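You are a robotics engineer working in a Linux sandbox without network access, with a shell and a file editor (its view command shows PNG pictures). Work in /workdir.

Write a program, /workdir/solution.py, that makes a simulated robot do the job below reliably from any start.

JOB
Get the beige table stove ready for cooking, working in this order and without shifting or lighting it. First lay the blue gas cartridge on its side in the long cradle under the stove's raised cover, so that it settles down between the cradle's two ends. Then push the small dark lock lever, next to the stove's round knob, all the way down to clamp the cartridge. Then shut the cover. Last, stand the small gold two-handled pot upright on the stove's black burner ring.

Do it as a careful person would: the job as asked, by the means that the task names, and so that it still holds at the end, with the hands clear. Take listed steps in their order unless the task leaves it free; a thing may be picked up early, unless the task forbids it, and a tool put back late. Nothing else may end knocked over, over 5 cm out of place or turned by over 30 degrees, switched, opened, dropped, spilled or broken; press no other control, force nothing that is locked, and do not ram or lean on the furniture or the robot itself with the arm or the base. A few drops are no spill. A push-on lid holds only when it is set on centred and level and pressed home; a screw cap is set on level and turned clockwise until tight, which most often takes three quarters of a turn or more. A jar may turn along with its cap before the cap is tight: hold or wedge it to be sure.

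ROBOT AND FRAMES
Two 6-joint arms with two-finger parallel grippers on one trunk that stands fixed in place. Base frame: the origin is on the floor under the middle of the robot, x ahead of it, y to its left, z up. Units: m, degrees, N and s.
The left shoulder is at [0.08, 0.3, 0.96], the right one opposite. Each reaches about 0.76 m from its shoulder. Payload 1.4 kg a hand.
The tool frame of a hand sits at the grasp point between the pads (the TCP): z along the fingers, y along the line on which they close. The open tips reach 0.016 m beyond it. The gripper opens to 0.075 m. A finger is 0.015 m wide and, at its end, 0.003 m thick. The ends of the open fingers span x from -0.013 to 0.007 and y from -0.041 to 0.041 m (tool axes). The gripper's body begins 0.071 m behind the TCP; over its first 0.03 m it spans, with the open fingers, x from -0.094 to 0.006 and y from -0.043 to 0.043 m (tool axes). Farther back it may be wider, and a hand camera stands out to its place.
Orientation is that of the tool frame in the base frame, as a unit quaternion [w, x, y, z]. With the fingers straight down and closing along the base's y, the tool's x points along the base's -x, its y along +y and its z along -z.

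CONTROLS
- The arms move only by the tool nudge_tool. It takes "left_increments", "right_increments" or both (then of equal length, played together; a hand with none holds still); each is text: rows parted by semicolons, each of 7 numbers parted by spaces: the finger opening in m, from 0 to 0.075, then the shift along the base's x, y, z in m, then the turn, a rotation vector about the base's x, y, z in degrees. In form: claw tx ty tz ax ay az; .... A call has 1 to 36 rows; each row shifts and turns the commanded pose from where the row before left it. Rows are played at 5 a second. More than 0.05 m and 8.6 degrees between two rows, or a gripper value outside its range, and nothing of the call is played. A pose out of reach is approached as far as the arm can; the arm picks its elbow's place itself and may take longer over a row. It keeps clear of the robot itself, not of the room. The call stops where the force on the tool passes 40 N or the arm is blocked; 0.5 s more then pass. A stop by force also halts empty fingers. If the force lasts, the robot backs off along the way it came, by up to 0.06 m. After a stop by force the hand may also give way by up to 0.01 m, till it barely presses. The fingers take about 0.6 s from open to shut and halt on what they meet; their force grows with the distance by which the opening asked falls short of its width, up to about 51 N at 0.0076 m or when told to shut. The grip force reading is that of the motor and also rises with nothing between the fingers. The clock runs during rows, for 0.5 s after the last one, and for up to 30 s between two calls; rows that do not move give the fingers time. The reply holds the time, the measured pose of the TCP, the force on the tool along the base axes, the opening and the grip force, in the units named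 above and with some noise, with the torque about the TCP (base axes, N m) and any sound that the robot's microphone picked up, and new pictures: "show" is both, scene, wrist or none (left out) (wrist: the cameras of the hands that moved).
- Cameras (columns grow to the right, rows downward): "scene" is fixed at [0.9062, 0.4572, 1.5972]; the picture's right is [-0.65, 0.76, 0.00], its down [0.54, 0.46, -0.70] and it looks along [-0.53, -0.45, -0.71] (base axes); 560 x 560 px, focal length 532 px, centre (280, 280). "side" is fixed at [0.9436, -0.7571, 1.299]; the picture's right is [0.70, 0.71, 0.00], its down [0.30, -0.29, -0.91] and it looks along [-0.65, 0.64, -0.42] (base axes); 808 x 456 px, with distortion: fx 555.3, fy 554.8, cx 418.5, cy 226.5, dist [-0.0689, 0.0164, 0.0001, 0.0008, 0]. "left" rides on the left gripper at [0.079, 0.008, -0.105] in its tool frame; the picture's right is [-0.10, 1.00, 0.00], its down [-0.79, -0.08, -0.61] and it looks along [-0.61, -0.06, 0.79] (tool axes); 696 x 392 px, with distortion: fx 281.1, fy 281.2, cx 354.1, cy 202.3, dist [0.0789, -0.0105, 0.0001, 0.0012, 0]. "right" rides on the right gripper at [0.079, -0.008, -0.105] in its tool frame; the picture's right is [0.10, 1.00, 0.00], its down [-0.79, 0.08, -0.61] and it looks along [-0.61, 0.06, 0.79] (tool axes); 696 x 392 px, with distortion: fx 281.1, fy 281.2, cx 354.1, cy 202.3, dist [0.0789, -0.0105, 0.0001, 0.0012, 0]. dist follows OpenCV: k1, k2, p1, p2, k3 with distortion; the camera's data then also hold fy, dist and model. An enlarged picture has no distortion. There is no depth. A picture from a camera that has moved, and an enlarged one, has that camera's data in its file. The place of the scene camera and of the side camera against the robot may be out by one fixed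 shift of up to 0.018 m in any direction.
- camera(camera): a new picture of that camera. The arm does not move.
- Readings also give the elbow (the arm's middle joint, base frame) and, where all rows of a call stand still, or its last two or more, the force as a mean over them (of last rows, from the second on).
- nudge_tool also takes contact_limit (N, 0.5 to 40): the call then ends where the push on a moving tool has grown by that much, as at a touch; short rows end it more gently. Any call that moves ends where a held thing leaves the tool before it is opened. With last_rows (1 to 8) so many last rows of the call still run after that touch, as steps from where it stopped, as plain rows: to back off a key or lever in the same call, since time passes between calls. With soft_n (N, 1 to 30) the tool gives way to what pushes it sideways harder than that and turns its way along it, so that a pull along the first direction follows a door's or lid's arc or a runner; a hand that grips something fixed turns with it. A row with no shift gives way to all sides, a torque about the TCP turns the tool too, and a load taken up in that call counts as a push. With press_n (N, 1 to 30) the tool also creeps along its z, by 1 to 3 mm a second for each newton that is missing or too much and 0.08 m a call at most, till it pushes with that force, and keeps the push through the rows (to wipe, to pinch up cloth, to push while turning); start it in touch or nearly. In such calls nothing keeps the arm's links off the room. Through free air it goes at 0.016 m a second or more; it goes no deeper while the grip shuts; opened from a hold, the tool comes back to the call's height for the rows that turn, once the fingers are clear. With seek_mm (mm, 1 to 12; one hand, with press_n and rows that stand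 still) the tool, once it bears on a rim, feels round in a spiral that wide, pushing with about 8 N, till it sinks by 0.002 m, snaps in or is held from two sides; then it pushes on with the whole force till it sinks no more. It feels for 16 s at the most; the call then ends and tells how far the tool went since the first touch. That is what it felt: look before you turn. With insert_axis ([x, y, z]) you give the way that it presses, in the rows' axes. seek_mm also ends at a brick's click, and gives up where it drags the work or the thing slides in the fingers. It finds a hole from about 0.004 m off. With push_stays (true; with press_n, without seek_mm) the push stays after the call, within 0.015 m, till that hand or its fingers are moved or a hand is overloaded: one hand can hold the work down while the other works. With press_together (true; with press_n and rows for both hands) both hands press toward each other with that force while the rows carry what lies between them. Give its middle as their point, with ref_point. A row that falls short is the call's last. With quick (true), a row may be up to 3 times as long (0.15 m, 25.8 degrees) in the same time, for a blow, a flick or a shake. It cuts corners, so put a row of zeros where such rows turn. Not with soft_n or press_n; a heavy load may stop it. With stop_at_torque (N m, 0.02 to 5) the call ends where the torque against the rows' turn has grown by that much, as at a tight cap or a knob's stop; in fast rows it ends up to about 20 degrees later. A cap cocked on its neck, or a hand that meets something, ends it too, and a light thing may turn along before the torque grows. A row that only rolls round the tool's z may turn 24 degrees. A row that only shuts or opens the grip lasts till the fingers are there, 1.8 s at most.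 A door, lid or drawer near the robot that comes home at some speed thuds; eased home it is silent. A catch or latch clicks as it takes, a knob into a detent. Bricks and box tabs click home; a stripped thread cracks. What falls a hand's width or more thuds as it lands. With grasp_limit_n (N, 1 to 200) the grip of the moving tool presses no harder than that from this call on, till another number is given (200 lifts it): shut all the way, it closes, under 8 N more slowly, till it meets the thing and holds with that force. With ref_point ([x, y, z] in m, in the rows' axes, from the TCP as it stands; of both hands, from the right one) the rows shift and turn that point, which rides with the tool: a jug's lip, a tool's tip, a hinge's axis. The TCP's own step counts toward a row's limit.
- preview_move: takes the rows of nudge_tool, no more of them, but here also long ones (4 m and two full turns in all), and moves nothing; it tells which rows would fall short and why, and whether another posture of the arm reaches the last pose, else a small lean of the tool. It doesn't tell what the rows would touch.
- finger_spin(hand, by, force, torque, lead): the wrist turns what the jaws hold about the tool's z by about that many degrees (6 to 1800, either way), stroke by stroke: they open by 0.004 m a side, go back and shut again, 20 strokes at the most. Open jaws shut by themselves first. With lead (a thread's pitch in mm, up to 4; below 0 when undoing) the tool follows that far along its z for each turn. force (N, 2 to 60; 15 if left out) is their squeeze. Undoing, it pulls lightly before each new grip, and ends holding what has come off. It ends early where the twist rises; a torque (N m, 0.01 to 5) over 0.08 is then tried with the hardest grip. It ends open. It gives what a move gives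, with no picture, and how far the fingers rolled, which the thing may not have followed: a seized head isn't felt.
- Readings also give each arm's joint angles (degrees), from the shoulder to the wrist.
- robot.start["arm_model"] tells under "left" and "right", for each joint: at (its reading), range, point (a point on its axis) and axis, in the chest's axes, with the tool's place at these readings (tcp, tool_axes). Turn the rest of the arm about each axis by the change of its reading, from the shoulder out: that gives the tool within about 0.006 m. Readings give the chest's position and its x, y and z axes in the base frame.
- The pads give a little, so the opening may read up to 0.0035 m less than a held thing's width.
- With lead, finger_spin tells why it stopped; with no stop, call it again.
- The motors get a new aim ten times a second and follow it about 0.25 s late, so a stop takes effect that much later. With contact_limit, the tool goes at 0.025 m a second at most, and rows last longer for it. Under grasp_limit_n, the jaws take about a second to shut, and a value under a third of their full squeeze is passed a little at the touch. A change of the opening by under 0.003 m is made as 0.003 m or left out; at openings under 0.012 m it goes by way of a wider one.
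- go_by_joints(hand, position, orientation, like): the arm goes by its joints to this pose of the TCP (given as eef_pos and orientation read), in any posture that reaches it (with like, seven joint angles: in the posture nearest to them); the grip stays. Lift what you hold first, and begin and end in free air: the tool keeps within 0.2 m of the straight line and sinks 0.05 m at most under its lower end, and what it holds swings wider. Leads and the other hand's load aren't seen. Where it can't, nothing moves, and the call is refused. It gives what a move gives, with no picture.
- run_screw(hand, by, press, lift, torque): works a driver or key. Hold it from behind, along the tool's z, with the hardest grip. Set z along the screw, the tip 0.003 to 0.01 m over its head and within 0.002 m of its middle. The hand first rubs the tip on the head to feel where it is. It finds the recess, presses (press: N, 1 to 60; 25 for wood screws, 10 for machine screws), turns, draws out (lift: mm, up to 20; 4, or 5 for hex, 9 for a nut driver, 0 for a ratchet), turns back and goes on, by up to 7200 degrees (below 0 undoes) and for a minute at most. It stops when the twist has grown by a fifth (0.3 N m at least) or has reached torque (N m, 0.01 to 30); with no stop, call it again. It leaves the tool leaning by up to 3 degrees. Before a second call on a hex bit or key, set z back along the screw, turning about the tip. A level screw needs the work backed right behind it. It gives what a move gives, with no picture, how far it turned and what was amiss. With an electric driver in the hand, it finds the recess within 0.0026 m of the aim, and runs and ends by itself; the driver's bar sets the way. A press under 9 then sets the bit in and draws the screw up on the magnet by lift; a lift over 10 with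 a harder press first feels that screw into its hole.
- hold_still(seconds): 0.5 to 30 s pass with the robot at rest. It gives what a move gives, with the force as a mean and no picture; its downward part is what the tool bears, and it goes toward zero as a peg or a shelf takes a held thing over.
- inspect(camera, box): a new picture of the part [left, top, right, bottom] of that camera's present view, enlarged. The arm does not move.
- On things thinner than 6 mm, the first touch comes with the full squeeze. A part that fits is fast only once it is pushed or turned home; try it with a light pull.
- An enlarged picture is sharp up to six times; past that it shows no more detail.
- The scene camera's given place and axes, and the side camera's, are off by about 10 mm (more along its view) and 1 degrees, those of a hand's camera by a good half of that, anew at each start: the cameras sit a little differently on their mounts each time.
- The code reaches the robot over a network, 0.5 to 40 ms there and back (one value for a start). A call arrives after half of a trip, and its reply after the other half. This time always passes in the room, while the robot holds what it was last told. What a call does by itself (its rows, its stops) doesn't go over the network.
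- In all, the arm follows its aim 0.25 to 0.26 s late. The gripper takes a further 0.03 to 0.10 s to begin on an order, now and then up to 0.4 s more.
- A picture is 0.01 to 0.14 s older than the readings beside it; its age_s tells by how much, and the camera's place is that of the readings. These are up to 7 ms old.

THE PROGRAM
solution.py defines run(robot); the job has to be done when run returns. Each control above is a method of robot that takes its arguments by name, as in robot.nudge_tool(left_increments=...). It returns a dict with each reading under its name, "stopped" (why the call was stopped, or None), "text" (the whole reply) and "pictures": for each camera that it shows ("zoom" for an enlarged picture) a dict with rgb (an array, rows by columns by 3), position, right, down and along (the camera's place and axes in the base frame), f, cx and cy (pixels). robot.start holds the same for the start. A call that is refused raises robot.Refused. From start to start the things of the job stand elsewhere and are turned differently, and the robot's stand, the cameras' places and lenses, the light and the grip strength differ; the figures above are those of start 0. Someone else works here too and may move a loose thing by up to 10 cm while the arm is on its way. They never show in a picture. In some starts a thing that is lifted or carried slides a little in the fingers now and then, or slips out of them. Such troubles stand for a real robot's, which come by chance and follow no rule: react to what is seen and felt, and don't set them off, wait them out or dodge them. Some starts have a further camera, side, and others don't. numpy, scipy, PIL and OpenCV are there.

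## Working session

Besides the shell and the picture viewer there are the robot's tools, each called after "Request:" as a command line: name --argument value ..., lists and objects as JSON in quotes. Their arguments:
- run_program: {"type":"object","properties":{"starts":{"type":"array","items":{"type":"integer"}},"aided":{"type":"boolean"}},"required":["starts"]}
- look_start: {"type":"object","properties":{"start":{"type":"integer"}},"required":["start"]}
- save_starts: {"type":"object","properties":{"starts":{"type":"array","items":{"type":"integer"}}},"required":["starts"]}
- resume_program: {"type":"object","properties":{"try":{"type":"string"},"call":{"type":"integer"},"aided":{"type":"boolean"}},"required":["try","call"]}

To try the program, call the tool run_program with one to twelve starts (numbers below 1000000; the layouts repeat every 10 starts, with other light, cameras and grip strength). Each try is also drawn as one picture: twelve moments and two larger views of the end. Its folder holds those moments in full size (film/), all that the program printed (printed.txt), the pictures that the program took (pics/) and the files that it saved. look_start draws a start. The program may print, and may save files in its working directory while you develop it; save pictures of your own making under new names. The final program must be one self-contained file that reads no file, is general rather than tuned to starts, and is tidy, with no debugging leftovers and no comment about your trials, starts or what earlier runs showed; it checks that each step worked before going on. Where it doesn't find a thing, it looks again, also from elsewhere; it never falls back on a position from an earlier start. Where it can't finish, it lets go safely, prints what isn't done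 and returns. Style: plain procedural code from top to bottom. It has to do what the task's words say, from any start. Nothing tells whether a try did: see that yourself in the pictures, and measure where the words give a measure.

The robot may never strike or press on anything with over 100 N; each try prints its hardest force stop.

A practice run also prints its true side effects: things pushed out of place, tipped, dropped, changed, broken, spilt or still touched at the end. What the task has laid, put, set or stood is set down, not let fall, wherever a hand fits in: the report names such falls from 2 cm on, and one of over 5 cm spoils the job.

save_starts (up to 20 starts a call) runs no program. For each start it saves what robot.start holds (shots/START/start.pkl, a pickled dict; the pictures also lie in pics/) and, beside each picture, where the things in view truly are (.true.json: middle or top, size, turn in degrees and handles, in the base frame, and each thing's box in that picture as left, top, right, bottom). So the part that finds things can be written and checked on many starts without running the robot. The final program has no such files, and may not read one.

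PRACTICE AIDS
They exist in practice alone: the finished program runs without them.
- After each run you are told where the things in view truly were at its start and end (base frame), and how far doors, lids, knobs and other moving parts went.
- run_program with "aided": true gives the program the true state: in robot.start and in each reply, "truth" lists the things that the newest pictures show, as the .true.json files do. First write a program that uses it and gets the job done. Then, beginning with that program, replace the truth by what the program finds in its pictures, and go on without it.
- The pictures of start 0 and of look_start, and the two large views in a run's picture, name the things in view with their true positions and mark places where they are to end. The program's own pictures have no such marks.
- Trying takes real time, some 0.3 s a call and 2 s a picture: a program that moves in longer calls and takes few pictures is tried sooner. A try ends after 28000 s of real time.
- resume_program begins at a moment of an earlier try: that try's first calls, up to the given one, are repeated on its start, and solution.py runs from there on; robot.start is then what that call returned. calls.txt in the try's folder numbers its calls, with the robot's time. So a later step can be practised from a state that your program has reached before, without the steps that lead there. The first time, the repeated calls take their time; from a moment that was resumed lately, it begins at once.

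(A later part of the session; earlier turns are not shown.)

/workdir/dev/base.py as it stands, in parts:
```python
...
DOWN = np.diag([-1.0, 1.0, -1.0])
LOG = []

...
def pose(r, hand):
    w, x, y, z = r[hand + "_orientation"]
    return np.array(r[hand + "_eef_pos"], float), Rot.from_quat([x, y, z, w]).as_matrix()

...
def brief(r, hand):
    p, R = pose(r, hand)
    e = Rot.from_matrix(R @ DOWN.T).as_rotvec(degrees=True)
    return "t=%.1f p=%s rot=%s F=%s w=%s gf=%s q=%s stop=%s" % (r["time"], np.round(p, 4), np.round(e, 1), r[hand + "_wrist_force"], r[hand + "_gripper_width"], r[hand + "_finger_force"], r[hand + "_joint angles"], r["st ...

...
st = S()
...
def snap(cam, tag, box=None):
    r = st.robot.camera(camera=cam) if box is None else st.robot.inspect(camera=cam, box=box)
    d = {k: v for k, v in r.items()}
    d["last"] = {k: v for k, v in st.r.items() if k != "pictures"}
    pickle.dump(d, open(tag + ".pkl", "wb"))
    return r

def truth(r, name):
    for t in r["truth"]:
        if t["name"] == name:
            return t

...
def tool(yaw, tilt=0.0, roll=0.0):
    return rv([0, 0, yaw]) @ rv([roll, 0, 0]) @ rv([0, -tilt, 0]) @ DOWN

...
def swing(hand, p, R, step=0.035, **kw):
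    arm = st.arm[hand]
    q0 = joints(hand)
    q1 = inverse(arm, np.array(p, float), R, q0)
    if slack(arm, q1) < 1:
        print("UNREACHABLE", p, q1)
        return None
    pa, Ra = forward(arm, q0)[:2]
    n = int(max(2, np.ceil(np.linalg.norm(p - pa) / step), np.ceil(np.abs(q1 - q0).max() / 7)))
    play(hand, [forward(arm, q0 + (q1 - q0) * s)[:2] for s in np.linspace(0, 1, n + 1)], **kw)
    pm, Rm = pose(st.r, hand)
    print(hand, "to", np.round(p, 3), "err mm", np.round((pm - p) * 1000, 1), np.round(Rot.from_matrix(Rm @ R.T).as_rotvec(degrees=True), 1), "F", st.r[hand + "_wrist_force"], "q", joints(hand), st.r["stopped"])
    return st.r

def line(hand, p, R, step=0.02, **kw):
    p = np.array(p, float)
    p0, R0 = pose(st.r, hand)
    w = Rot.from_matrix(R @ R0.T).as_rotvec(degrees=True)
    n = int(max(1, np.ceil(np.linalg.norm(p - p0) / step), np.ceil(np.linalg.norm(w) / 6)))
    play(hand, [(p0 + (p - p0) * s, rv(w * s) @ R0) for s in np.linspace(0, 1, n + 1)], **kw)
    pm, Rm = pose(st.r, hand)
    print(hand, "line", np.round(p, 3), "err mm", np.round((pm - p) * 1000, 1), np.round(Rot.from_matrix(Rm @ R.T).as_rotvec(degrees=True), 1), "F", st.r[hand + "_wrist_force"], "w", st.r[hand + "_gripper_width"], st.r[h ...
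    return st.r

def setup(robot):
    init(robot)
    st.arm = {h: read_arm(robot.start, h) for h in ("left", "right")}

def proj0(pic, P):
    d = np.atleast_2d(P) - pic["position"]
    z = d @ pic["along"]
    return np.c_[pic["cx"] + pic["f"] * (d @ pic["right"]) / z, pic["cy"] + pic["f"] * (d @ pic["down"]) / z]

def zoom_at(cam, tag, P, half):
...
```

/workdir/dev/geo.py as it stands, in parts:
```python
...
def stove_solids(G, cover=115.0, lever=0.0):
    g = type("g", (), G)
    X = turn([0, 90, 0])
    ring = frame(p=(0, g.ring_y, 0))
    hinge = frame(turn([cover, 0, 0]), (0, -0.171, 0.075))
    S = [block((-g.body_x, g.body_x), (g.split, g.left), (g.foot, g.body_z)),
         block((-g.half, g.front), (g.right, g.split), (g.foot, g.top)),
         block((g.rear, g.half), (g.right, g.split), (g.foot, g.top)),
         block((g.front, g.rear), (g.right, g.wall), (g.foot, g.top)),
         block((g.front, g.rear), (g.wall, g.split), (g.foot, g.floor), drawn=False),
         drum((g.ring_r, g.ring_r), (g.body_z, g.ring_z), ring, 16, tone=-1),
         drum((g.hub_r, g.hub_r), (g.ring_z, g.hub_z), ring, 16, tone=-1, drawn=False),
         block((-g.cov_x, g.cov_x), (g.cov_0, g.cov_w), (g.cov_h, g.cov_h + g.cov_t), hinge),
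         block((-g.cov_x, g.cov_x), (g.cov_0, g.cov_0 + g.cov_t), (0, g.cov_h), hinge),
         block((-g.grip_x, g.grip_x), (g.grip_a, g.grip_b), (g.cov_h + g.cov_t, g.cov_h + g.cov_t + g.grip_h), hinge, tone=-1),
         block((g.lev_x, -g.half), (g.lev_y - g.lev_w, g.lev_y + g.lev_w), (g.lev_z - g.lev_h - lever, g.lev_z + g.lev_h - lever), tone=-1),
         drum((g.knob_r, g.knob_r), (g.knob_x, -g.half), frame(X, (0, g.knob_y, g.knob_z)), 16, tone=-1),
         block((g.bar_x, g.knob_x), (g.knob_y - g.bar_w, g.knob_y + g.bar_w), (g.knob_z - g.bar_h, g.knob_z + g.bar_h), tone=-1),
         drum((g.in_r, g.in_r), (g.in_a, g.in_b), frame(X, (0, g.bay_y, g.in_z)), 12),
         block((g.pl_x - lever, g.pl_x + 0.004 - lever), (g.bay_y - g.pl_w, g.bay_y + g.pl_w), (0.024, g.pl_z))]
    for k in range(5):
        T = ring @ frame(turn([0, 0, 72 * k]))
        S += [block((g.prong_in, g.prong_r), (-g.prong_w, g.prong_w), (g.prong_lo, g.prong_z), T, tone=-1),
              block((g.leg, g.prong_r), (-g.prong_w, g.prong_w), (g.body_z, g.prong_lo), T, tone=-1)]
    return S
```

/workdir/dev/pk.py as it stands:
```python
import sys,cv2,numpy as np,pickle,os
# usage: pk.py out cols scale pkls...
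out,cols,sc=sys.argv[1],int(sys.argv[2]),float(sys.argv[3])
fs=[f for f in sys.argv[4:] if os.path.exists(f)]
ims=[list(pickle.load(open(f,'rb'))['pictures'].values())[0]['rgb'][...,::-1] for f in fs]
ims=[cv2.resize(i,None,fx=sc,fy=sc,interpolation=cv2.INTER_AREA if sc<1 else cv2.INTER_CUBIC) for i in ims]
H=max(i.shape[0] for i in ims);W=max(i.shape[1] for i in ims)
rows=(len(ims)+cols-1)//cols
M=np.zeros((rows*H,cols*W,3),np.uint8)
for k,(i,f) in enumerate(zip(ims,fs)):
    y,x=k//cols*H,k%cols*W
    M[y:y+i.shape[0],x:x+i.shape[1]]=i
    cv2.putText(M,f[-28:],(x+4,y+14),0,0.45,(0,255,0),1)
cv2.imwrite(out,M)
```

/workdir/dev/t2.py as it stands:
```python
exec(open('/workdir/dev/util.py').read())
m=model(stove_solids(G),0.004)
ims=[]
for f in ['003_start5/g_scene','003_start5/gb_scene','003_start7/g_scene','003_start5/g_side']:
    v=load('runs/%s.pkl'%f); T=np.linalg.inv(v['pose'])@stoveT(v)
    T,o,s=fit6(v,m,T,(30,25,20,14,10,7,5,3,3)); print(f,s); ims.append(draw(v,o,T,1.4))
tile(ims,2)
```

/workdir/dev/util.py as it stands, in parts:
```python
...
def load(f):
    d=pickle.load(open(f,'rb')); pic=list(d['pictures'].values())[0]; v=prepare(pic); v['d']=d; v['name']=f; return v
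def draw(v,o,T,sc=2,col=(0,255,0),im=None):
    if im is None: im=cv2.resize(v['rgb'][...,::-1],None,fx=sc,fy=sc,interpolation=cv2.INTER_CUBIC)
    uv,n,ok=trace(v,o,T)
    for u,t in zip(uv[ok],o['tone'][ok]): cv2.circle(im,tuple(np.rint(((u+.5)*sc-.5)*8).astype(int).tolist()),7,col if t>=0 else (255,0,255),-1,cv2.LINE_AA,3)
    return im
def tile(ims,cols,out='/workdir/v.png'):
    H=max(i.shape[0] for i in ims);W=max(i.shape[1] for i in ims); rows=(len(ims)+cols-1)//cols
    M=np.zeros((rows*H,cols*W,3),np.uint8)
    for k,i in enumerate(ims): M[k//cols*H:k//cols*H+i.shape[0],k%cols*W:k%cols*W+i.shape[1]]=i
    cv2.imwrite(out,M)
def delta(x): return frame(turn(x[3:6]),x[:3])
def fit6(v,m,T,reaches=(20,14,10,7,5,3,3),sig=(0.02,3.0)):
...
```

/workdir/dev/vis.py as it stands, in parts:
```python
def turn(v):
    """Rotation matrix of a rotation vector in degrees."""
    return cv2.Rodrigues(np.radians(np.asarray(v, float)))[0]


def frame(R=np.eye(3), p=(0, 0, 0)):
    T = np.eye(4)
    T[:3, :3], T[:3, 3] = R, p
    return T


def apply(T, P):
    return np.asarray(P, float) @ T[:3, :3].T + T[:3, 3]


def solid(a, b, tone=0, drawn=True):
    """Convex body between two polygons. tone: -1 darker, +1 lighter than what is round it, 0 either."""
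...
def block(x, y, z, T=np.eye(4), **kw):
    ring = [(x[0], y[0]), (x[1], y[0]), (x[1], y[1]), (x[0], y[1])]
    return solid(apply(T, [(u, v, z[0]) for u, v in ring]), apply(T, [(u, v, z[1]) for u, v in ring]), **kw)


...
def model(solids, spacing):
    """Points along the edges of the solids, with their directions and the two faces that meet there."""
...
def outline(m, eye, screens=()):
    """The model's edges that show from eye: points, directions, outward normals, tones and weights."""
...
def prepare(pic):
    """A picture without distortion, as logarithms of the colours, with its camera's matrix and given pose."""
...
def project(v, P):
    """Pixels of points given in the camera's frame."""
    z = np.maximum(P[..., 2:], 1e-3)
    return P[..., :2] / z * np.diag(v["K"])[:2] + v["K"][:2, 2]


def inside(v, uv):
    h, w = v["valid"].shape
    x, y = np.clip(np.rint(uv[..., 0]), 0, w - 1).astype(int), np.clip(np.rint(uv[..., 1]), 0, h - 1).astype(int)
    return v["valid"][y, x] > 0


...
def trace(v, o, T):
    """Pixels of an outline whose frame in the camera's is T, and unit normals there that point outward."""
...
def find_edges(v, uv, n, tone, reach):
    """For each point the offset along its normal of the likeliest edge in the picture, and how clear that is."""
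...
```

View /workdir/v.png

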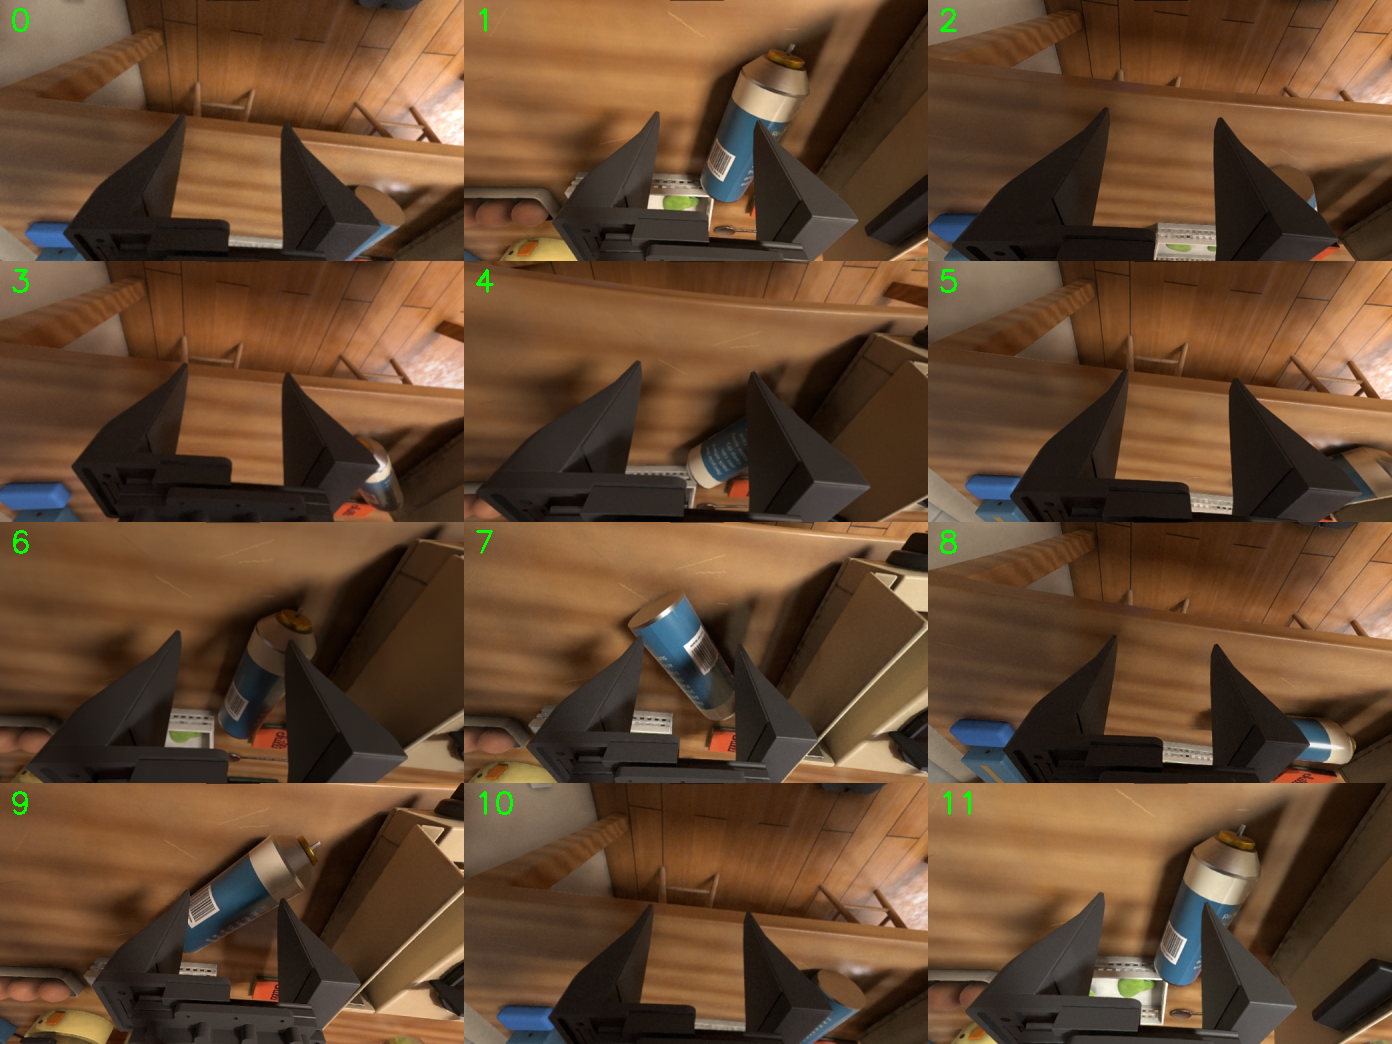

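```bash
cd /workdir; cat >> dev/util.py <<'E'
import re
def true_things(s):
    T={}
    for f in glob.glob('/workdir/shots/%d/pics/*.true.json'%(s%10)):
        for t in json.load(open(f))['things']: T[t['name']]=t
    return T
def start_of(v): return int(re.search(r'start(\d+)',v['name']).group(1))
def stoveT(v):
    t=true_things(start_of(v))['table stove']
    return frame(turn([0,0,t['yaw']+90]),[t['centre'][0],t['centre'][1],0.78])
E
rm v.png; python3 dev/t2.py
```

```text
003_start5/g_scene 0.435125132430776
003_start5/gb_scene 0.30742562822253683
003_start7/g_scene 0.4115212319285207
003_start5/g_side 0.47169226215809784
```

View /workdir/v.png

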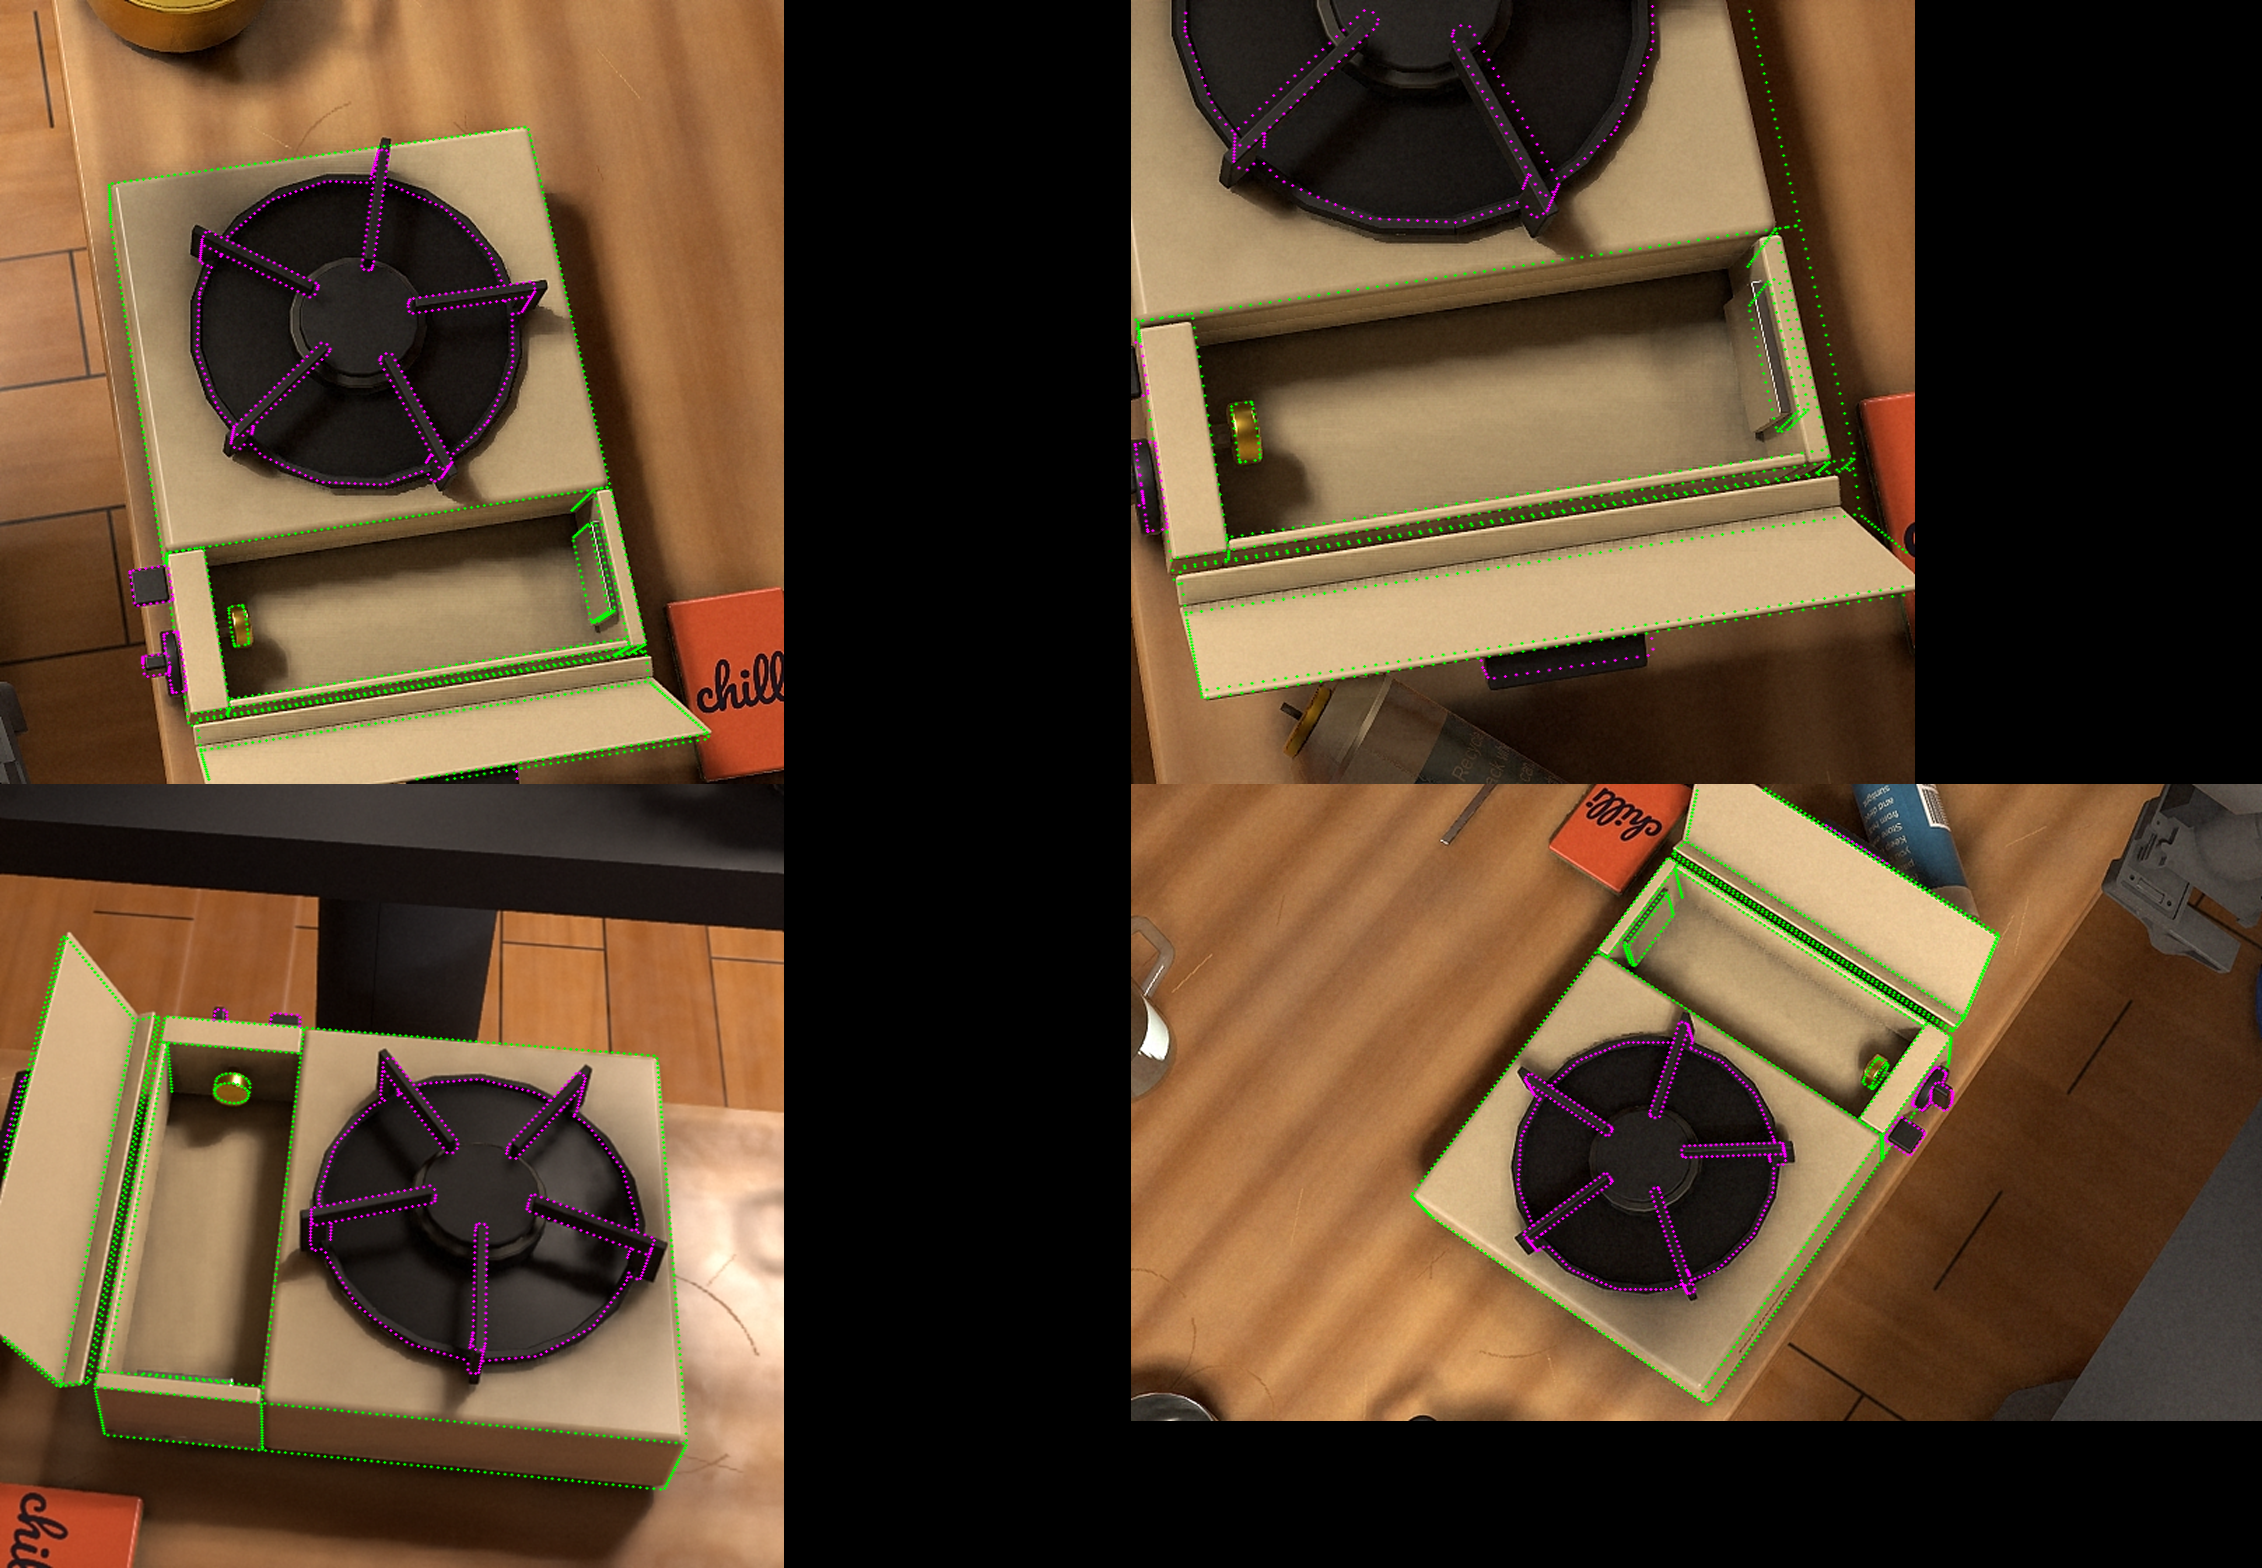

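```bash
cd /workdir; sed -i 's/^    print(hand, "to"/    if VERBOSE: print(hand, "to"/; s/^    print(hand, "line"/    if VERBOSE: print(hand, "line"/; s/^LOG = \[\]/VERBOSE = False/' dev/base.py; cat > dev/e3.py <<'E'
def grip(hand, w):
    st.grip[hand] = w
    st.r = st.robot.nudge_tool(**{hand + "_increments": "%.4f 0 0 0 0 0 0;%.4f 0 0 0 0 0 0" % (w, w)})

def look(cam, tag, P, half):
    r = st.robot.camera(camera=cam)
    pic = r["pictures"][cam]
    u, v = proj0(pic, P)[0]
    h = half * pic["f"] / ((np.array(P) - pic["position"]) @ pic["along"])
    H, W = pic["rgb"].shape[:2]
    snap(cam, tag, [int(max(0, u - h)), int(max(0, v - h)), int(min(W, u + h)), int(min(H, v + h))])

def run(robot):
    setup(robot)
    S = np.array(truth(robot.start, "table stove")["centre"]) * [1, 1, 0] + [0, 0, 0.78]
    C = np.array(truth(robot.start, "gas cartridge")["centre"])
    P = np.array(truth(robot.start, "small pot")["centre"])
    cams = [c for c in ("scene", "side") if c in robot.start["pictures"]]
    for h in ("right", "left"):
        p, R = pose(st.r, h)
        line(h, p + [0, 0, 0.1], R)
    swing("right", [0.28, -0.3, 1.02], tool(0, 5)); snap("right", "rc"); snap("right", "rcz", [200, 20, 560, 220])
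    for w in (0.075, 0.04, 0.0):
        grip("right", w); snap("right", "f%d" % (w * 1000)); snap("right", "fz%d" % (w * 1000), [250, 140, 450, 250])
    grip("right", 0.075)
    swing("left", [0.26, 0.35, 1.02], tool(0, 5)); snap("left", "lp"); snap("left", "lpz", [180, 20, 540, 220])
    for c in cams:
        zoom_at(c, "c_" + c, C, 0.12); zoom_at(c, "p_" + c, P, 0.12); zoom_at(c, "g_" + c, S + [0, 0, 0.07], 0.24)
    swing("right", [0.32, -0.14, 1.0], tool(0, 0))
    swing("left", [0.33, 0.17, 1.05], tool(-80, 55))
    look("left", "side1", [0.34, -0.14, 1.05], 0.13)
    swing("right", [0.32, -0.14, 1.0], tool(-70, 0))
    look("left", "side2", [0.32, -0.16, 1.05], 0.13)
    grip("right", 0.0)
    look("left", "side3", [0.32, -0.16, 1.05], 0.13)
    swing("right", [0.32, -0.14, 1.0], tool(90, 0))
    look("left", "side4", [0.32, -0.12, 1.05], 0.13)
E
cat dev/base.py dev/kin.py dev/e3.py > solution.py
```

```text
(no output)
```

Request:
run_program --starts '[0,12]' --aided true

```text
start 0: the program ran to its end; ended at 26 s after 37 calls; force stops 0; side effects: none; picture: runs/004_start0/film.png
truly, at the start (base frame, m): gas cartridge middle [0.541, -0.336, 0.813], turned 86.0 degrees; cartridge bay top [0.533, -0.115, 0.796], turned -90.0 degrees; cartridge lock lever middle [0.375, -0.084, 0.834], slid to 0.0 (shut 0.0, open 0.028); cartridge cover middle [0.522, -0.203, 0.891], turned to 115.0 degrees (shut 0.0, open 115.0); small pot middle [0.465, 0.363, 0.818], turned -13.0 degrees; table stove ring top [0.522, 0.05, 0.895], turned -90.0 degrees; floor fan vanes middle [0.112, -0.736, 0.99], turned to 0.0 degrees (shut 0.0, open 180.0); table stove middle [0.522, 0.002, 0.837], turned -90.0 degrees; steel rice bowl middle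 [0.695, 0.435, 0.808], turned -90.0 degrees; rice measure middle [0.69, 0.57, 0.815], turned -90.0 degrees; table stove gas inlet middle [0.426, -0.115, 0.829], slid to -0.0 (shut 0.0, open 0.009); table stove knob middle [0.378, -0.13, 0.822], turned to 0.0 degrees (shut 0.0, open 150.0)
truly, at the end (base frame, m): gas cartridge middle [0.541, -0.336, 0.813], turned 86.0 degrees; cartridge bay top [0.533, -0.115, 0.796], turned -90.0 degrees; cartridge lock lever middle [0.375, -0.084, 0.834], slid to 0.0 (shut 0.0, open 0.028); cartridge cover middle [0.522, -0.203, 0.891], turned to 115.0 degrees (shut 0.0, open 115.0); small pot middle [0.465, 0.363, 0.818], turned -13.0 degrees; table stove ring top [0.522, 0.05, 0.895], turned -90.0 degrees; table stove knob middle [0.378, -0.13, 0.822], turned to 0.0 degrees (shut 0.0, open 150.0); table stove gas inlet middle [0.426, -0.115, 0.829], slid to -0.0 (shut 0.0, open 0.009); table stove middle [0.522, 0.002, 0.837], turned -90.0 degrees; cartridge clamp plate middle [0.644, -0.115, 0.825], slid to 0.0 (shut 0.0, open 0.028)
truly, parts that move: cartridge lock lever slides from 0 (shut) to 28 (open) mm: 0 at the start, 0 to 0 on the way, 0 at the end; cartridge cover turns from 0 (shut) to 115 (open) degrees: 115 at the start, 115 to 115 on the way, 115 at the end; floor fan vanes turns from 0 (shut) to 180 (open) degrees: 0 at the start, 0 to 0 on the way, 0 at the end; table stove gas inlet slides from 0 (shut) to 9 (open) mm: -0 at the start, -0 to -0 on the way, -0 at the end; table stove knob turns from 0 (shut) to 150 (open) degrees: 0 at the start, 0 to 0 on the way, 0 at the end; cartridge clamp plate slides from 0 (shut) to 28 (open) mm: 0 at the start, 0 to 0 on the way, 0 at the end

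start 12: the program ran to its end; ended at 26 s after 37 calls; force stops 0; side effects: none; picture: runs/004_start12/film.png
truly, at the start (base frame, m): gas cartridge middle [0.5, -0.33, 0.813], turned 125.0 degrees; cartridge bay top [0.483, -0.115, 0.796], turned -90.0 degrees; cartridge lock lever middle [0.325, -0.084, 0.834], slid to 0.0 (shut 0.0, open 0.028); cartridge cover middle [0.472, -0.203, 0.891], turned to 115.0 degrees (shut 0.0, open 115.0); small pot middle [0.449, 0.32, 0.818], turned -116.0 degrees; table stove ring top [0.472, 0.05, 0.895], turned -90.0 degrees; table stove middle [0.472, 0.002, 0.837], turned -90.0 degrees; steel rice bowl middle [0.645, 0.435, 0.808], turned -90.0 degrees; rice measure middle [0.64, 0.57, 0.815], turned -90.0 degrees; rice cooker cook key middle [0.747, 0.48, 0.842], slid to -0.0 (shut 0.0, open 0.002); table stove gas inlet middle [0.376, -0.115, 0.829], slid to -0.0 (shut 0.0, open 0.009); lettuce leaf middle [0.691, -0.485, 0.787], turned -10.0 degrees; basket middle [0.69, -0.435, 0.8], turned -90.0 degrees; table stove knob middle [0.328, -0.13, 0.822], turned to 0.0 degrees (shut 0.0, open 150.0); lettuce leaf middle [0.69, -0.38, 0.79], turned -10.0 degrees
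truly, at the end (base frame, m): gas cartridge middle [0.5, -0.33, 0.813], turned 125.0 degrees; cartridge bay top [0.483, -0.115, 0.796], turned -90.0 degrees; cartridge lock lever middle [0.325, -0.084, 0.834], slid to 0.0 (shut 0.0, open 0.028); cartridge cover middle [0.472, -0.203, 0.891], turned to 115.0 degrees (shut 0.0, open 115.0); small pot middle [0.449, 0.32, 0.818], turned -116.0 degrees; table stove ring top [0.472, 0.05, 0.895], turned -90.0 degrees; table stove knob middle [0.328, -0.13, 0.822], turned to 0.0 degrees (shut 0.0, open 150.0); table stove gas inlet middle [0.376, -0.115, 0.829], slid to -0.0 (shut 0.0, open 0.009); table stove middle [0.472, 0.002, 0.837], turned -90.0 degrees; cartridge clamp plate middle [0.594, -0.115, 0.825], slid to 0.0 (shut 0.0, open 0.028); chilli pouch middle [0.68, -0.19, 0.79], turned 0.0 degrees; kelp pouch middle [0.68, -0.19, 0.783], turned 0.0 degrees
truly, parts that move: cartridge lock lever slides from 0 (shut) to 28 (open) mm: 0 at the start, 0 to 0 on the way, 0 at the end; cartridge cover turns from 0 (shut) to 115 (open) degrees: 115 at the start, 115 to 115 on the way, 115 at the end; rice cooker cook key slides from 0 (shut) to 2 (open) mm: -0 at the start, -0 to -0 on the way, -0 at the end; table stove gas inlet slides from 0 (shut) to 9 (open) mm: -0 at the start, -0 to -0 on the way, -0 at the end; table stove knob turns from 0 (shut) to 150 (open) degrees: 0 at the start, 0 to 0 on the way, 0 at the end; cartridge clamp plate slides from 0 (shut) to 28 (open) mm: 0 at the start, 0 to 0 on the way, 0 at the end
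```

```bash
cd /workdir/runs; rm -f ../v.png; python3 /workdir/dev/pk.py /workdir/v.png 2 1 004_start0/side1.pkl 004_start0/side2.pkl 004_start0/side4.pkl 004_start0/fz75.pkl 004_start0/c_side.pkl 004_start0/p_side.pkl
```

```text
(no output)
```

View /workdir/v.png

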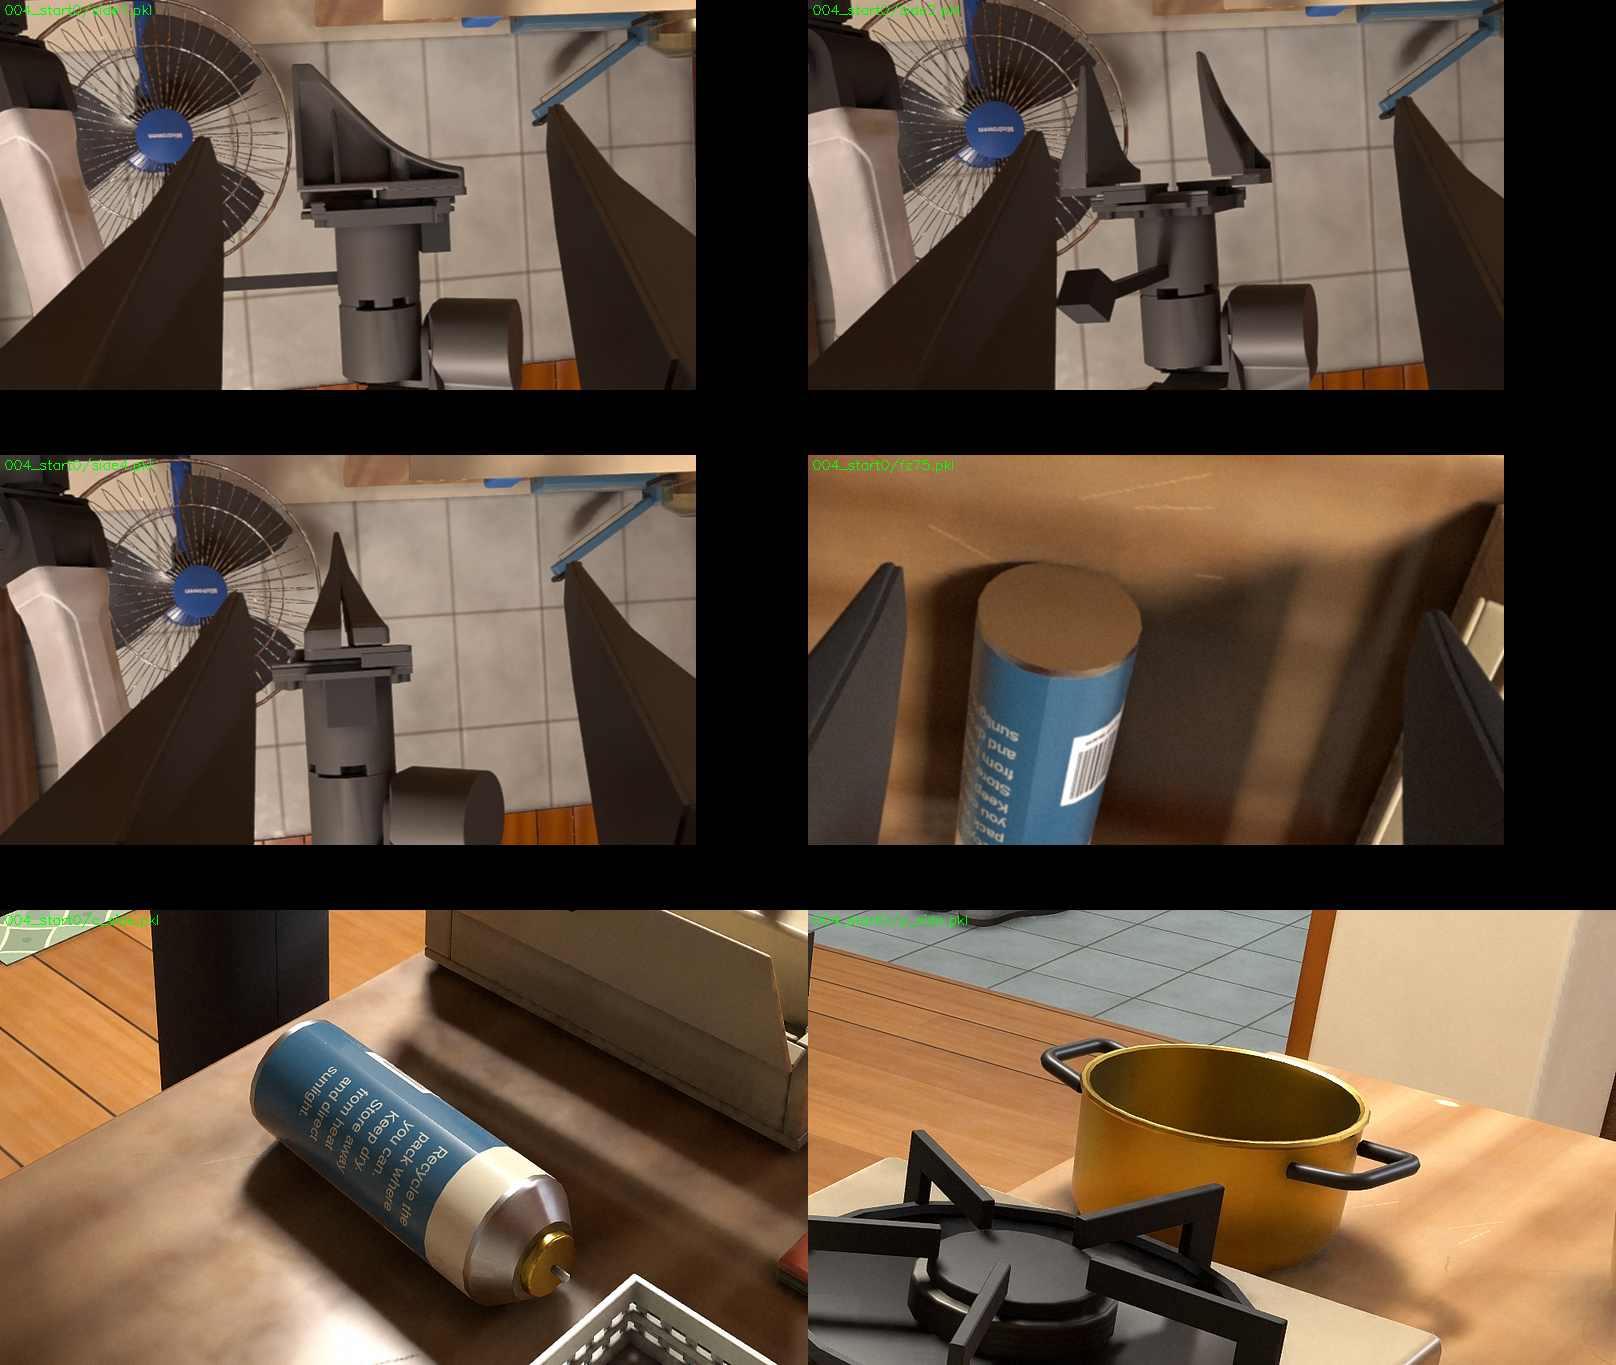

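```bash
cd /workdir; cat >> dev/geo.py <<'E'
F = dict(a0=-0.005, b0=0.004, i0=0.0, t0=0.002, z1=-0.010, a1=-0.025, b1=0.004, i1=0.0005, t1=0.008, z2=-0.030, a2=-0.045, b2=0.004, i2=0.001, t2=0.016, z3=-0.058, a3=-0.095, b3=0.004, i3=0.002, t3=0.030)
def finger_solids(F, w=0.075):
    S = []
    for s in (-1, 1):
        cuts = [[(x, s * (w / 2 + y), F.get("z%d" % k, 0.016)) for x, y in ((F["a%d" % k], F["i%d" % k]), (F["b%d" % k], F["i%d" % k]), (F["b%d" % k], F["t%d" % k]), (F["a%d" % k], F["t%d" % k]))] for k in range(4)]
        S += [solid(a, b, tone=-1) for a, b in zip(cuts, cuts[1:])]
    S.append(block((-0.095, 0.008), (-w / 2 - 0.032, w / 2 + 0.032), (-0.09, F["z3"]), drawn=False))
    return S
G.update(ring_r=0.103, prong_r=0.111, leg=0.101, cov_0=0.003, cov_h=0.017, cov_s=0.004, cov_w=0.098, cov_ang=115.0)
E
sed -i 's/(g.cov_0, g.cov_0 + g.cov_t), (0, g.cov_h)/(g.cov_0, g.cov_0 + g.cov_t), (g.cov_s, g.cov_h)/' dev/geo.py
cat >> dev/util.py <<'E'
def tool_of(v,hand=None):
    l=v['d']['last']
    if hand is None:
        hand=min(('left','right'),key=lambda h:np.linalg.norm(np.array(l[h+'_eef_pos'])-v['pose'][:3,3]))
    p,R=pose(l,hand); v['hand']=hand; v['w']=l[hand+'_gripper_width']
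    return frame(R,p)
def mask_out(v,solids,T,grow):
    m=np.zeros_like(v['valid'])
    for s in solids:
        uv=np.clip(project(v,apply(T,s['from'])),-5000,5000)
        cv2.fillConvexPoly(m,cv2.convexHull(np.rint(uv).astype(np.int32)),1)
    v['valid']=v['valid']*(cv2.dilate(m,np.ones((2*grow+1,2*grow+1),np.uint8))==0).astype(np.uint8)
def repoint(m,base,solids):
    # same samples on changed solids
    if 'eu' not in m:
        eu=[]
        for P,k in zip(m['P'],m['part']):
            s=base[k]; d=s['to']-s['from']; u=((P-s['from'])*d).sum(1)/(d*d).sum(1)
            e=np.argmin(np.linalg.norm(s['from']+d*u[:,None]-P,axis=1)+(np.abs(u-.5)>.5)); eu.append((e,u[e]))
        off=np.r_[0,np.cumsum([len(s['from']) for s in base])]
        m['eu']=(np.array([e for e,u in eu])+off[m['part']],np.array([u for e,u in eu])[:,None])
    e,u=m['eu']; return np.vstack([s['from'] for s in solids])[e]*(1-u)+np.vstack([s['to'] for s in solids])[e]*u
def fit_geo(views,build,G,free,spacing,reaches,sigG=0.003):
    G=dict(G); G0=dict(G)
    for reach in reaches:
        H=np.eye(len(free))/sigG**2; b=np.array([G[k]-G0[k] for k in free])/sigG**2; keep=[]; cache={}; sc=[]
        for v in views:
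            key=v.get('key',0)
            if key not in cache:
                base=build(G,v); m=model(base,spacing); cache[key]=m,[repoint(m,base,build({**G,k:G[k]+1e-4},v)) for k in free]
            m,dP=cache[key]
            x=v['x']; T=v['mk'](x); o=outline(m,np.linalg.inv(T)[:3,3]); uv,n,ok=trace(v,o,T)
            o={k:a[ok] for k,a in o.items()}; uv,n=uv[ok],n[ok]
            d,c=find_edges(v,uv,n,o['tone'],reach); r=-d
            Jx=np.array([((project(v,apply(v['mk'](x+e),o['P']))-uv)*n).sum(1)/e.sum() for e in np.diag([1e-5]*3+[1e-3]*3)]).T
            Jg=np.array([((project(v,apply(T,P[o['i']]))-uv)*n).sum(1)/1e-4 for P in dP]).T
            w=c*o['weight']/(1+(r/(0.3*reach))**2)*0.3
            A=Jx.T@(Jx*w[:,None])+np.diag(v['prior']**2); B=Jx.T@(Jg*w[:,None]); a=Jx.T@(w*r)+v['prior']**2*x
            H+=Jg.T@(Jg*w[:,None])-B.T@np.linalg.solve(A,B); b+=Jg.T@(w*r)-B.T@np.linalg.solve(A,a); keep.append((A,B,a))
            v['score']=(c*o['weight']*np.exp(-.5*r**2)).sum()/o['weight'].sum(); v['o']=o
        dg=-np.linalg.solve(H,b)
        for k,e in zip(free,dg): G[k]+=e
        for v,(A,B,a) in zip(views,keep): v['x']=v['x']-np.linalg.solve(A,a+B@dg)
    print('score',np.round([v['score'] for v in views],2))
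    print({k:(round(float(G[k]),4),round(float(s*1000),1)) for k,s in zip(free,np.sqrt(np.diag(np.linalg.inv(H))))})
    return G
def response(v,blur):
    gx=cv2.Sobel(v['log'],cv2.CV_32F,1,0,scale=1/8); gy=cv2.Sobel(v['log'],cv2.CV_32F,0,1,scale=1/8)
    maps=[]
    for a in np.arange(8)*np.pi/8:
        def size(a):
            g=gx*np.float32(np.cos(a))+gy*np.float32(np.sin(a)); grey=g.mean(2)
            return grey,np.sqrt(grey**2+4*((g-grey[...,None])**2).mean(2))
        grey,s=size(a); s=np.maximum(s-1.5*size(a+np.pi/2)[1],0); s=s/(s+0.04)
        maps.append([cv2.GaussianBlur(cv2.dilate(q,np.ones((blur,blur),np.uint8)),(0,0),blur/3) for q in (s*(grey>0),s*(grey<0),s)])
    maps=np.array(maps)
    return np.concatenate([maps[:,0],maps[:,1],maps[:,2],maps[:,2]])
def coarse(v,m,T,rng=6,step=0.75,top=4):
    if 'resp' not in v: v['resp']=response(v,5)
    o=outline(m,np.linalg.inv(T)[:3,3]); uv,n,ok=trace(v,o,T); k=np.flatnonzero(ok); k=k[::max(1,len(k)//300)]
    ch=np.rint(np.arctan2(n[k,1],n[k,0])/(np.pi/8)).astype(int)%16+16*(o['tone'][k]==0)
    a=np.arange(-rng,rng+.01,step); X=np.array([(0,0,z,i,j,r) for i in a for j in a for r in (-4,-2,0,2,4) for z in (-0.012,0,0.012)])
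    P=apply(T,o['P'][k]); Rs=Rot.from_rotvec(X[:,3:],degrees=True).as_matrix()
    uv=project(v,np.einsum('hij,nj->hni',Rs,P)+X[:,None,:3]); h,w=v['valid'].shape
    s=(v['resp'][ch,np.clip(np.rint(uv[...,1]),0,h-1).astype(int),np.clip(np.rint(uv[...,0]),0,w-1).astype(int)]*inside(v,uv)*o['weight'][k]*(1+(o['tone'][k]!=0))).sum(1)
    res=[]
    for _ in range(top):
        i=s.argmax(); res.append(fit6(v,m,delta(X[i])@T,(10,7,5,4,3,3))); s[np.abs(X[:,3:5]-X[i,3:5]).max(1)<1.1*step]=0
    return max(res,key=lambda r:r[2])
E
cat > dev/t3.py <<'E'
exec(open('/workdir/dev/util.py').read())
views=[]
for s in range(20):
    d=pickle.load(open(f'shots/{s}/start.pkl','rb'))
    for h in ('left','right'):
        v=prepare(d['pictures'][h]); v['d']={'last':d}; v['name']=f'{h}{s}'; views.append(v)
for f in glob.glob('runs/004*/f*.pkl'): views.append(load(f))
out=[]
for v in views:
    T=np.linalg.inv(v['pose'])@tool_of(v); v['key']=round(v['w'],3)
    if v['w']<0.02: continue
    m=model(finger_solids(F,v['w']),0.002)
    z=v['K'][0,0]/281
    best=max((fit6(v,m,frame(p=(dx,dy,dz))@T,[int(r*z) for r in (12,8,6,4)],(0.006,0.5)) for dx in (-.005,.005) for dy in (-.005,.005) for dz in (-.006,.006)),key=lambda r:r[2])
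    D=best[0]@np.linalg.inv(T); v['x']=np.r_[D[:3,3],Rot.from_matrix(D[:3,:3]).as_rotvec(degrees=True)]
    v['mk']=lambda x,T=T:delta(x)@T; v['prior']=np.r_[[1/.004]*3,[1/.5]*3]; out.append(v)
F2=fit_geo(out,lambda F,v:finger_solids(F,v['key']),F,[k for k in F if k[0]!='z' or k=='z3'],0.002,[8,8,6,6,5,5,4,4,4,3,3,3,3,3])
X=np.array([v['x'] for v in out[:40]])*[1000,1000,1000,1,1,1]; print(X.mean(0).round(2),X.std(0).round(2))
for v in out[40:]: print(v['name'],v['w'],(v['x']*[1000,1000,1000,1,1,1]).round(2))
pickle.dump(F2,open('dev/F.pkl','wb'))
tile([draw(v,v['o'],v['mk'](v['x']),1)[:] for v in (out[0],out[3],out[14],[v for v in out if 'fz75' in v['name']][0])],2)
E
rm -f v.png; time python3 dev/t3.py
```

```text
score [0.44 0.5  0.44 0.41 0.26 0.52 0.45 0.51 0.41 0.28 0.43 0.3  0.42 0.41
 0.41 0.42 0.47 0.52 0.47 0.29 0.45 0.51 0.46 0.47 0.31 0.5  0.51 0.42
 0.36 0.38 0.46 0.52 0.41 0.43 0.44 0.42 0.45 0.53 0.43 0.48 0.41 0.42
 0.24 0.25 0.46 0.4  0.27 0.15]
{'a0': (-0.0085, 0.7), 'b0': (0.0025, 0.6), 'i0': (0.0012, 0.1), 't0': (0.0038, 0.2), 'a1': (-0.0195, 0.7), 'b1': (0.0044, 0.6), 'i1': (-0.0011, 0.2), 't1': (0.0067, 0.2), 'a2': (-0.0343, 0.8), 'b2': (0.0059, 0.6), 'i2': (-0.0004, 0.2), 't2': (0.0126, 0.3), 'z3': (-0.0603, 2.8), 'a3': (-0.0946, 3.0), 'b3': (0.0076, 0.9), 'i3': (0.0052, 2.1), 't3': (0.0236, 1.2)}
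[-0.42 -2.06  1.2   0.17 -0.03 -0.02] [3.57 3.38 6.65 0.23 0.19 0.31]
runs/004_start12/f75.pkl 0.0749 [ 2.37 -0.65  1.38  0.13  0.03 -0.23]
runs/004_start12/f40.pkl 0.0399 [ 2.7  -1.72  1.   -0.44 -0.12 -0.07]
runs/004_start12/fz75.pkl 0.0749 [ 1.45  2.43  0.98 -0.12  0.32  0.34]
runs/004_start12/fz40.pkl 0.0399 [ 2.61 -1.85  0.84 -0.54 -0.09 -0.09]
runs/004_start0/f75.pkl 0.075 [-0.68  0.19  2.24 -0.09  0.01  0.3 ]
runs/004_start0/f40.pkl 0.04 [-0.35 -0.09  1.24 -0.39 -0.15  0.19]
runs/004_start0/fz75.pkl 0.075 [-2.51 -1.59  8.38 -0.1   0.21 -0.21]
runs/004_start0/fz40.pkl 0.04 [-2.98  4.67 -8.07 -0.32  0.23  0.26]
real	0m12.102s
user	0m11.862s
sys	0m0.508s
```

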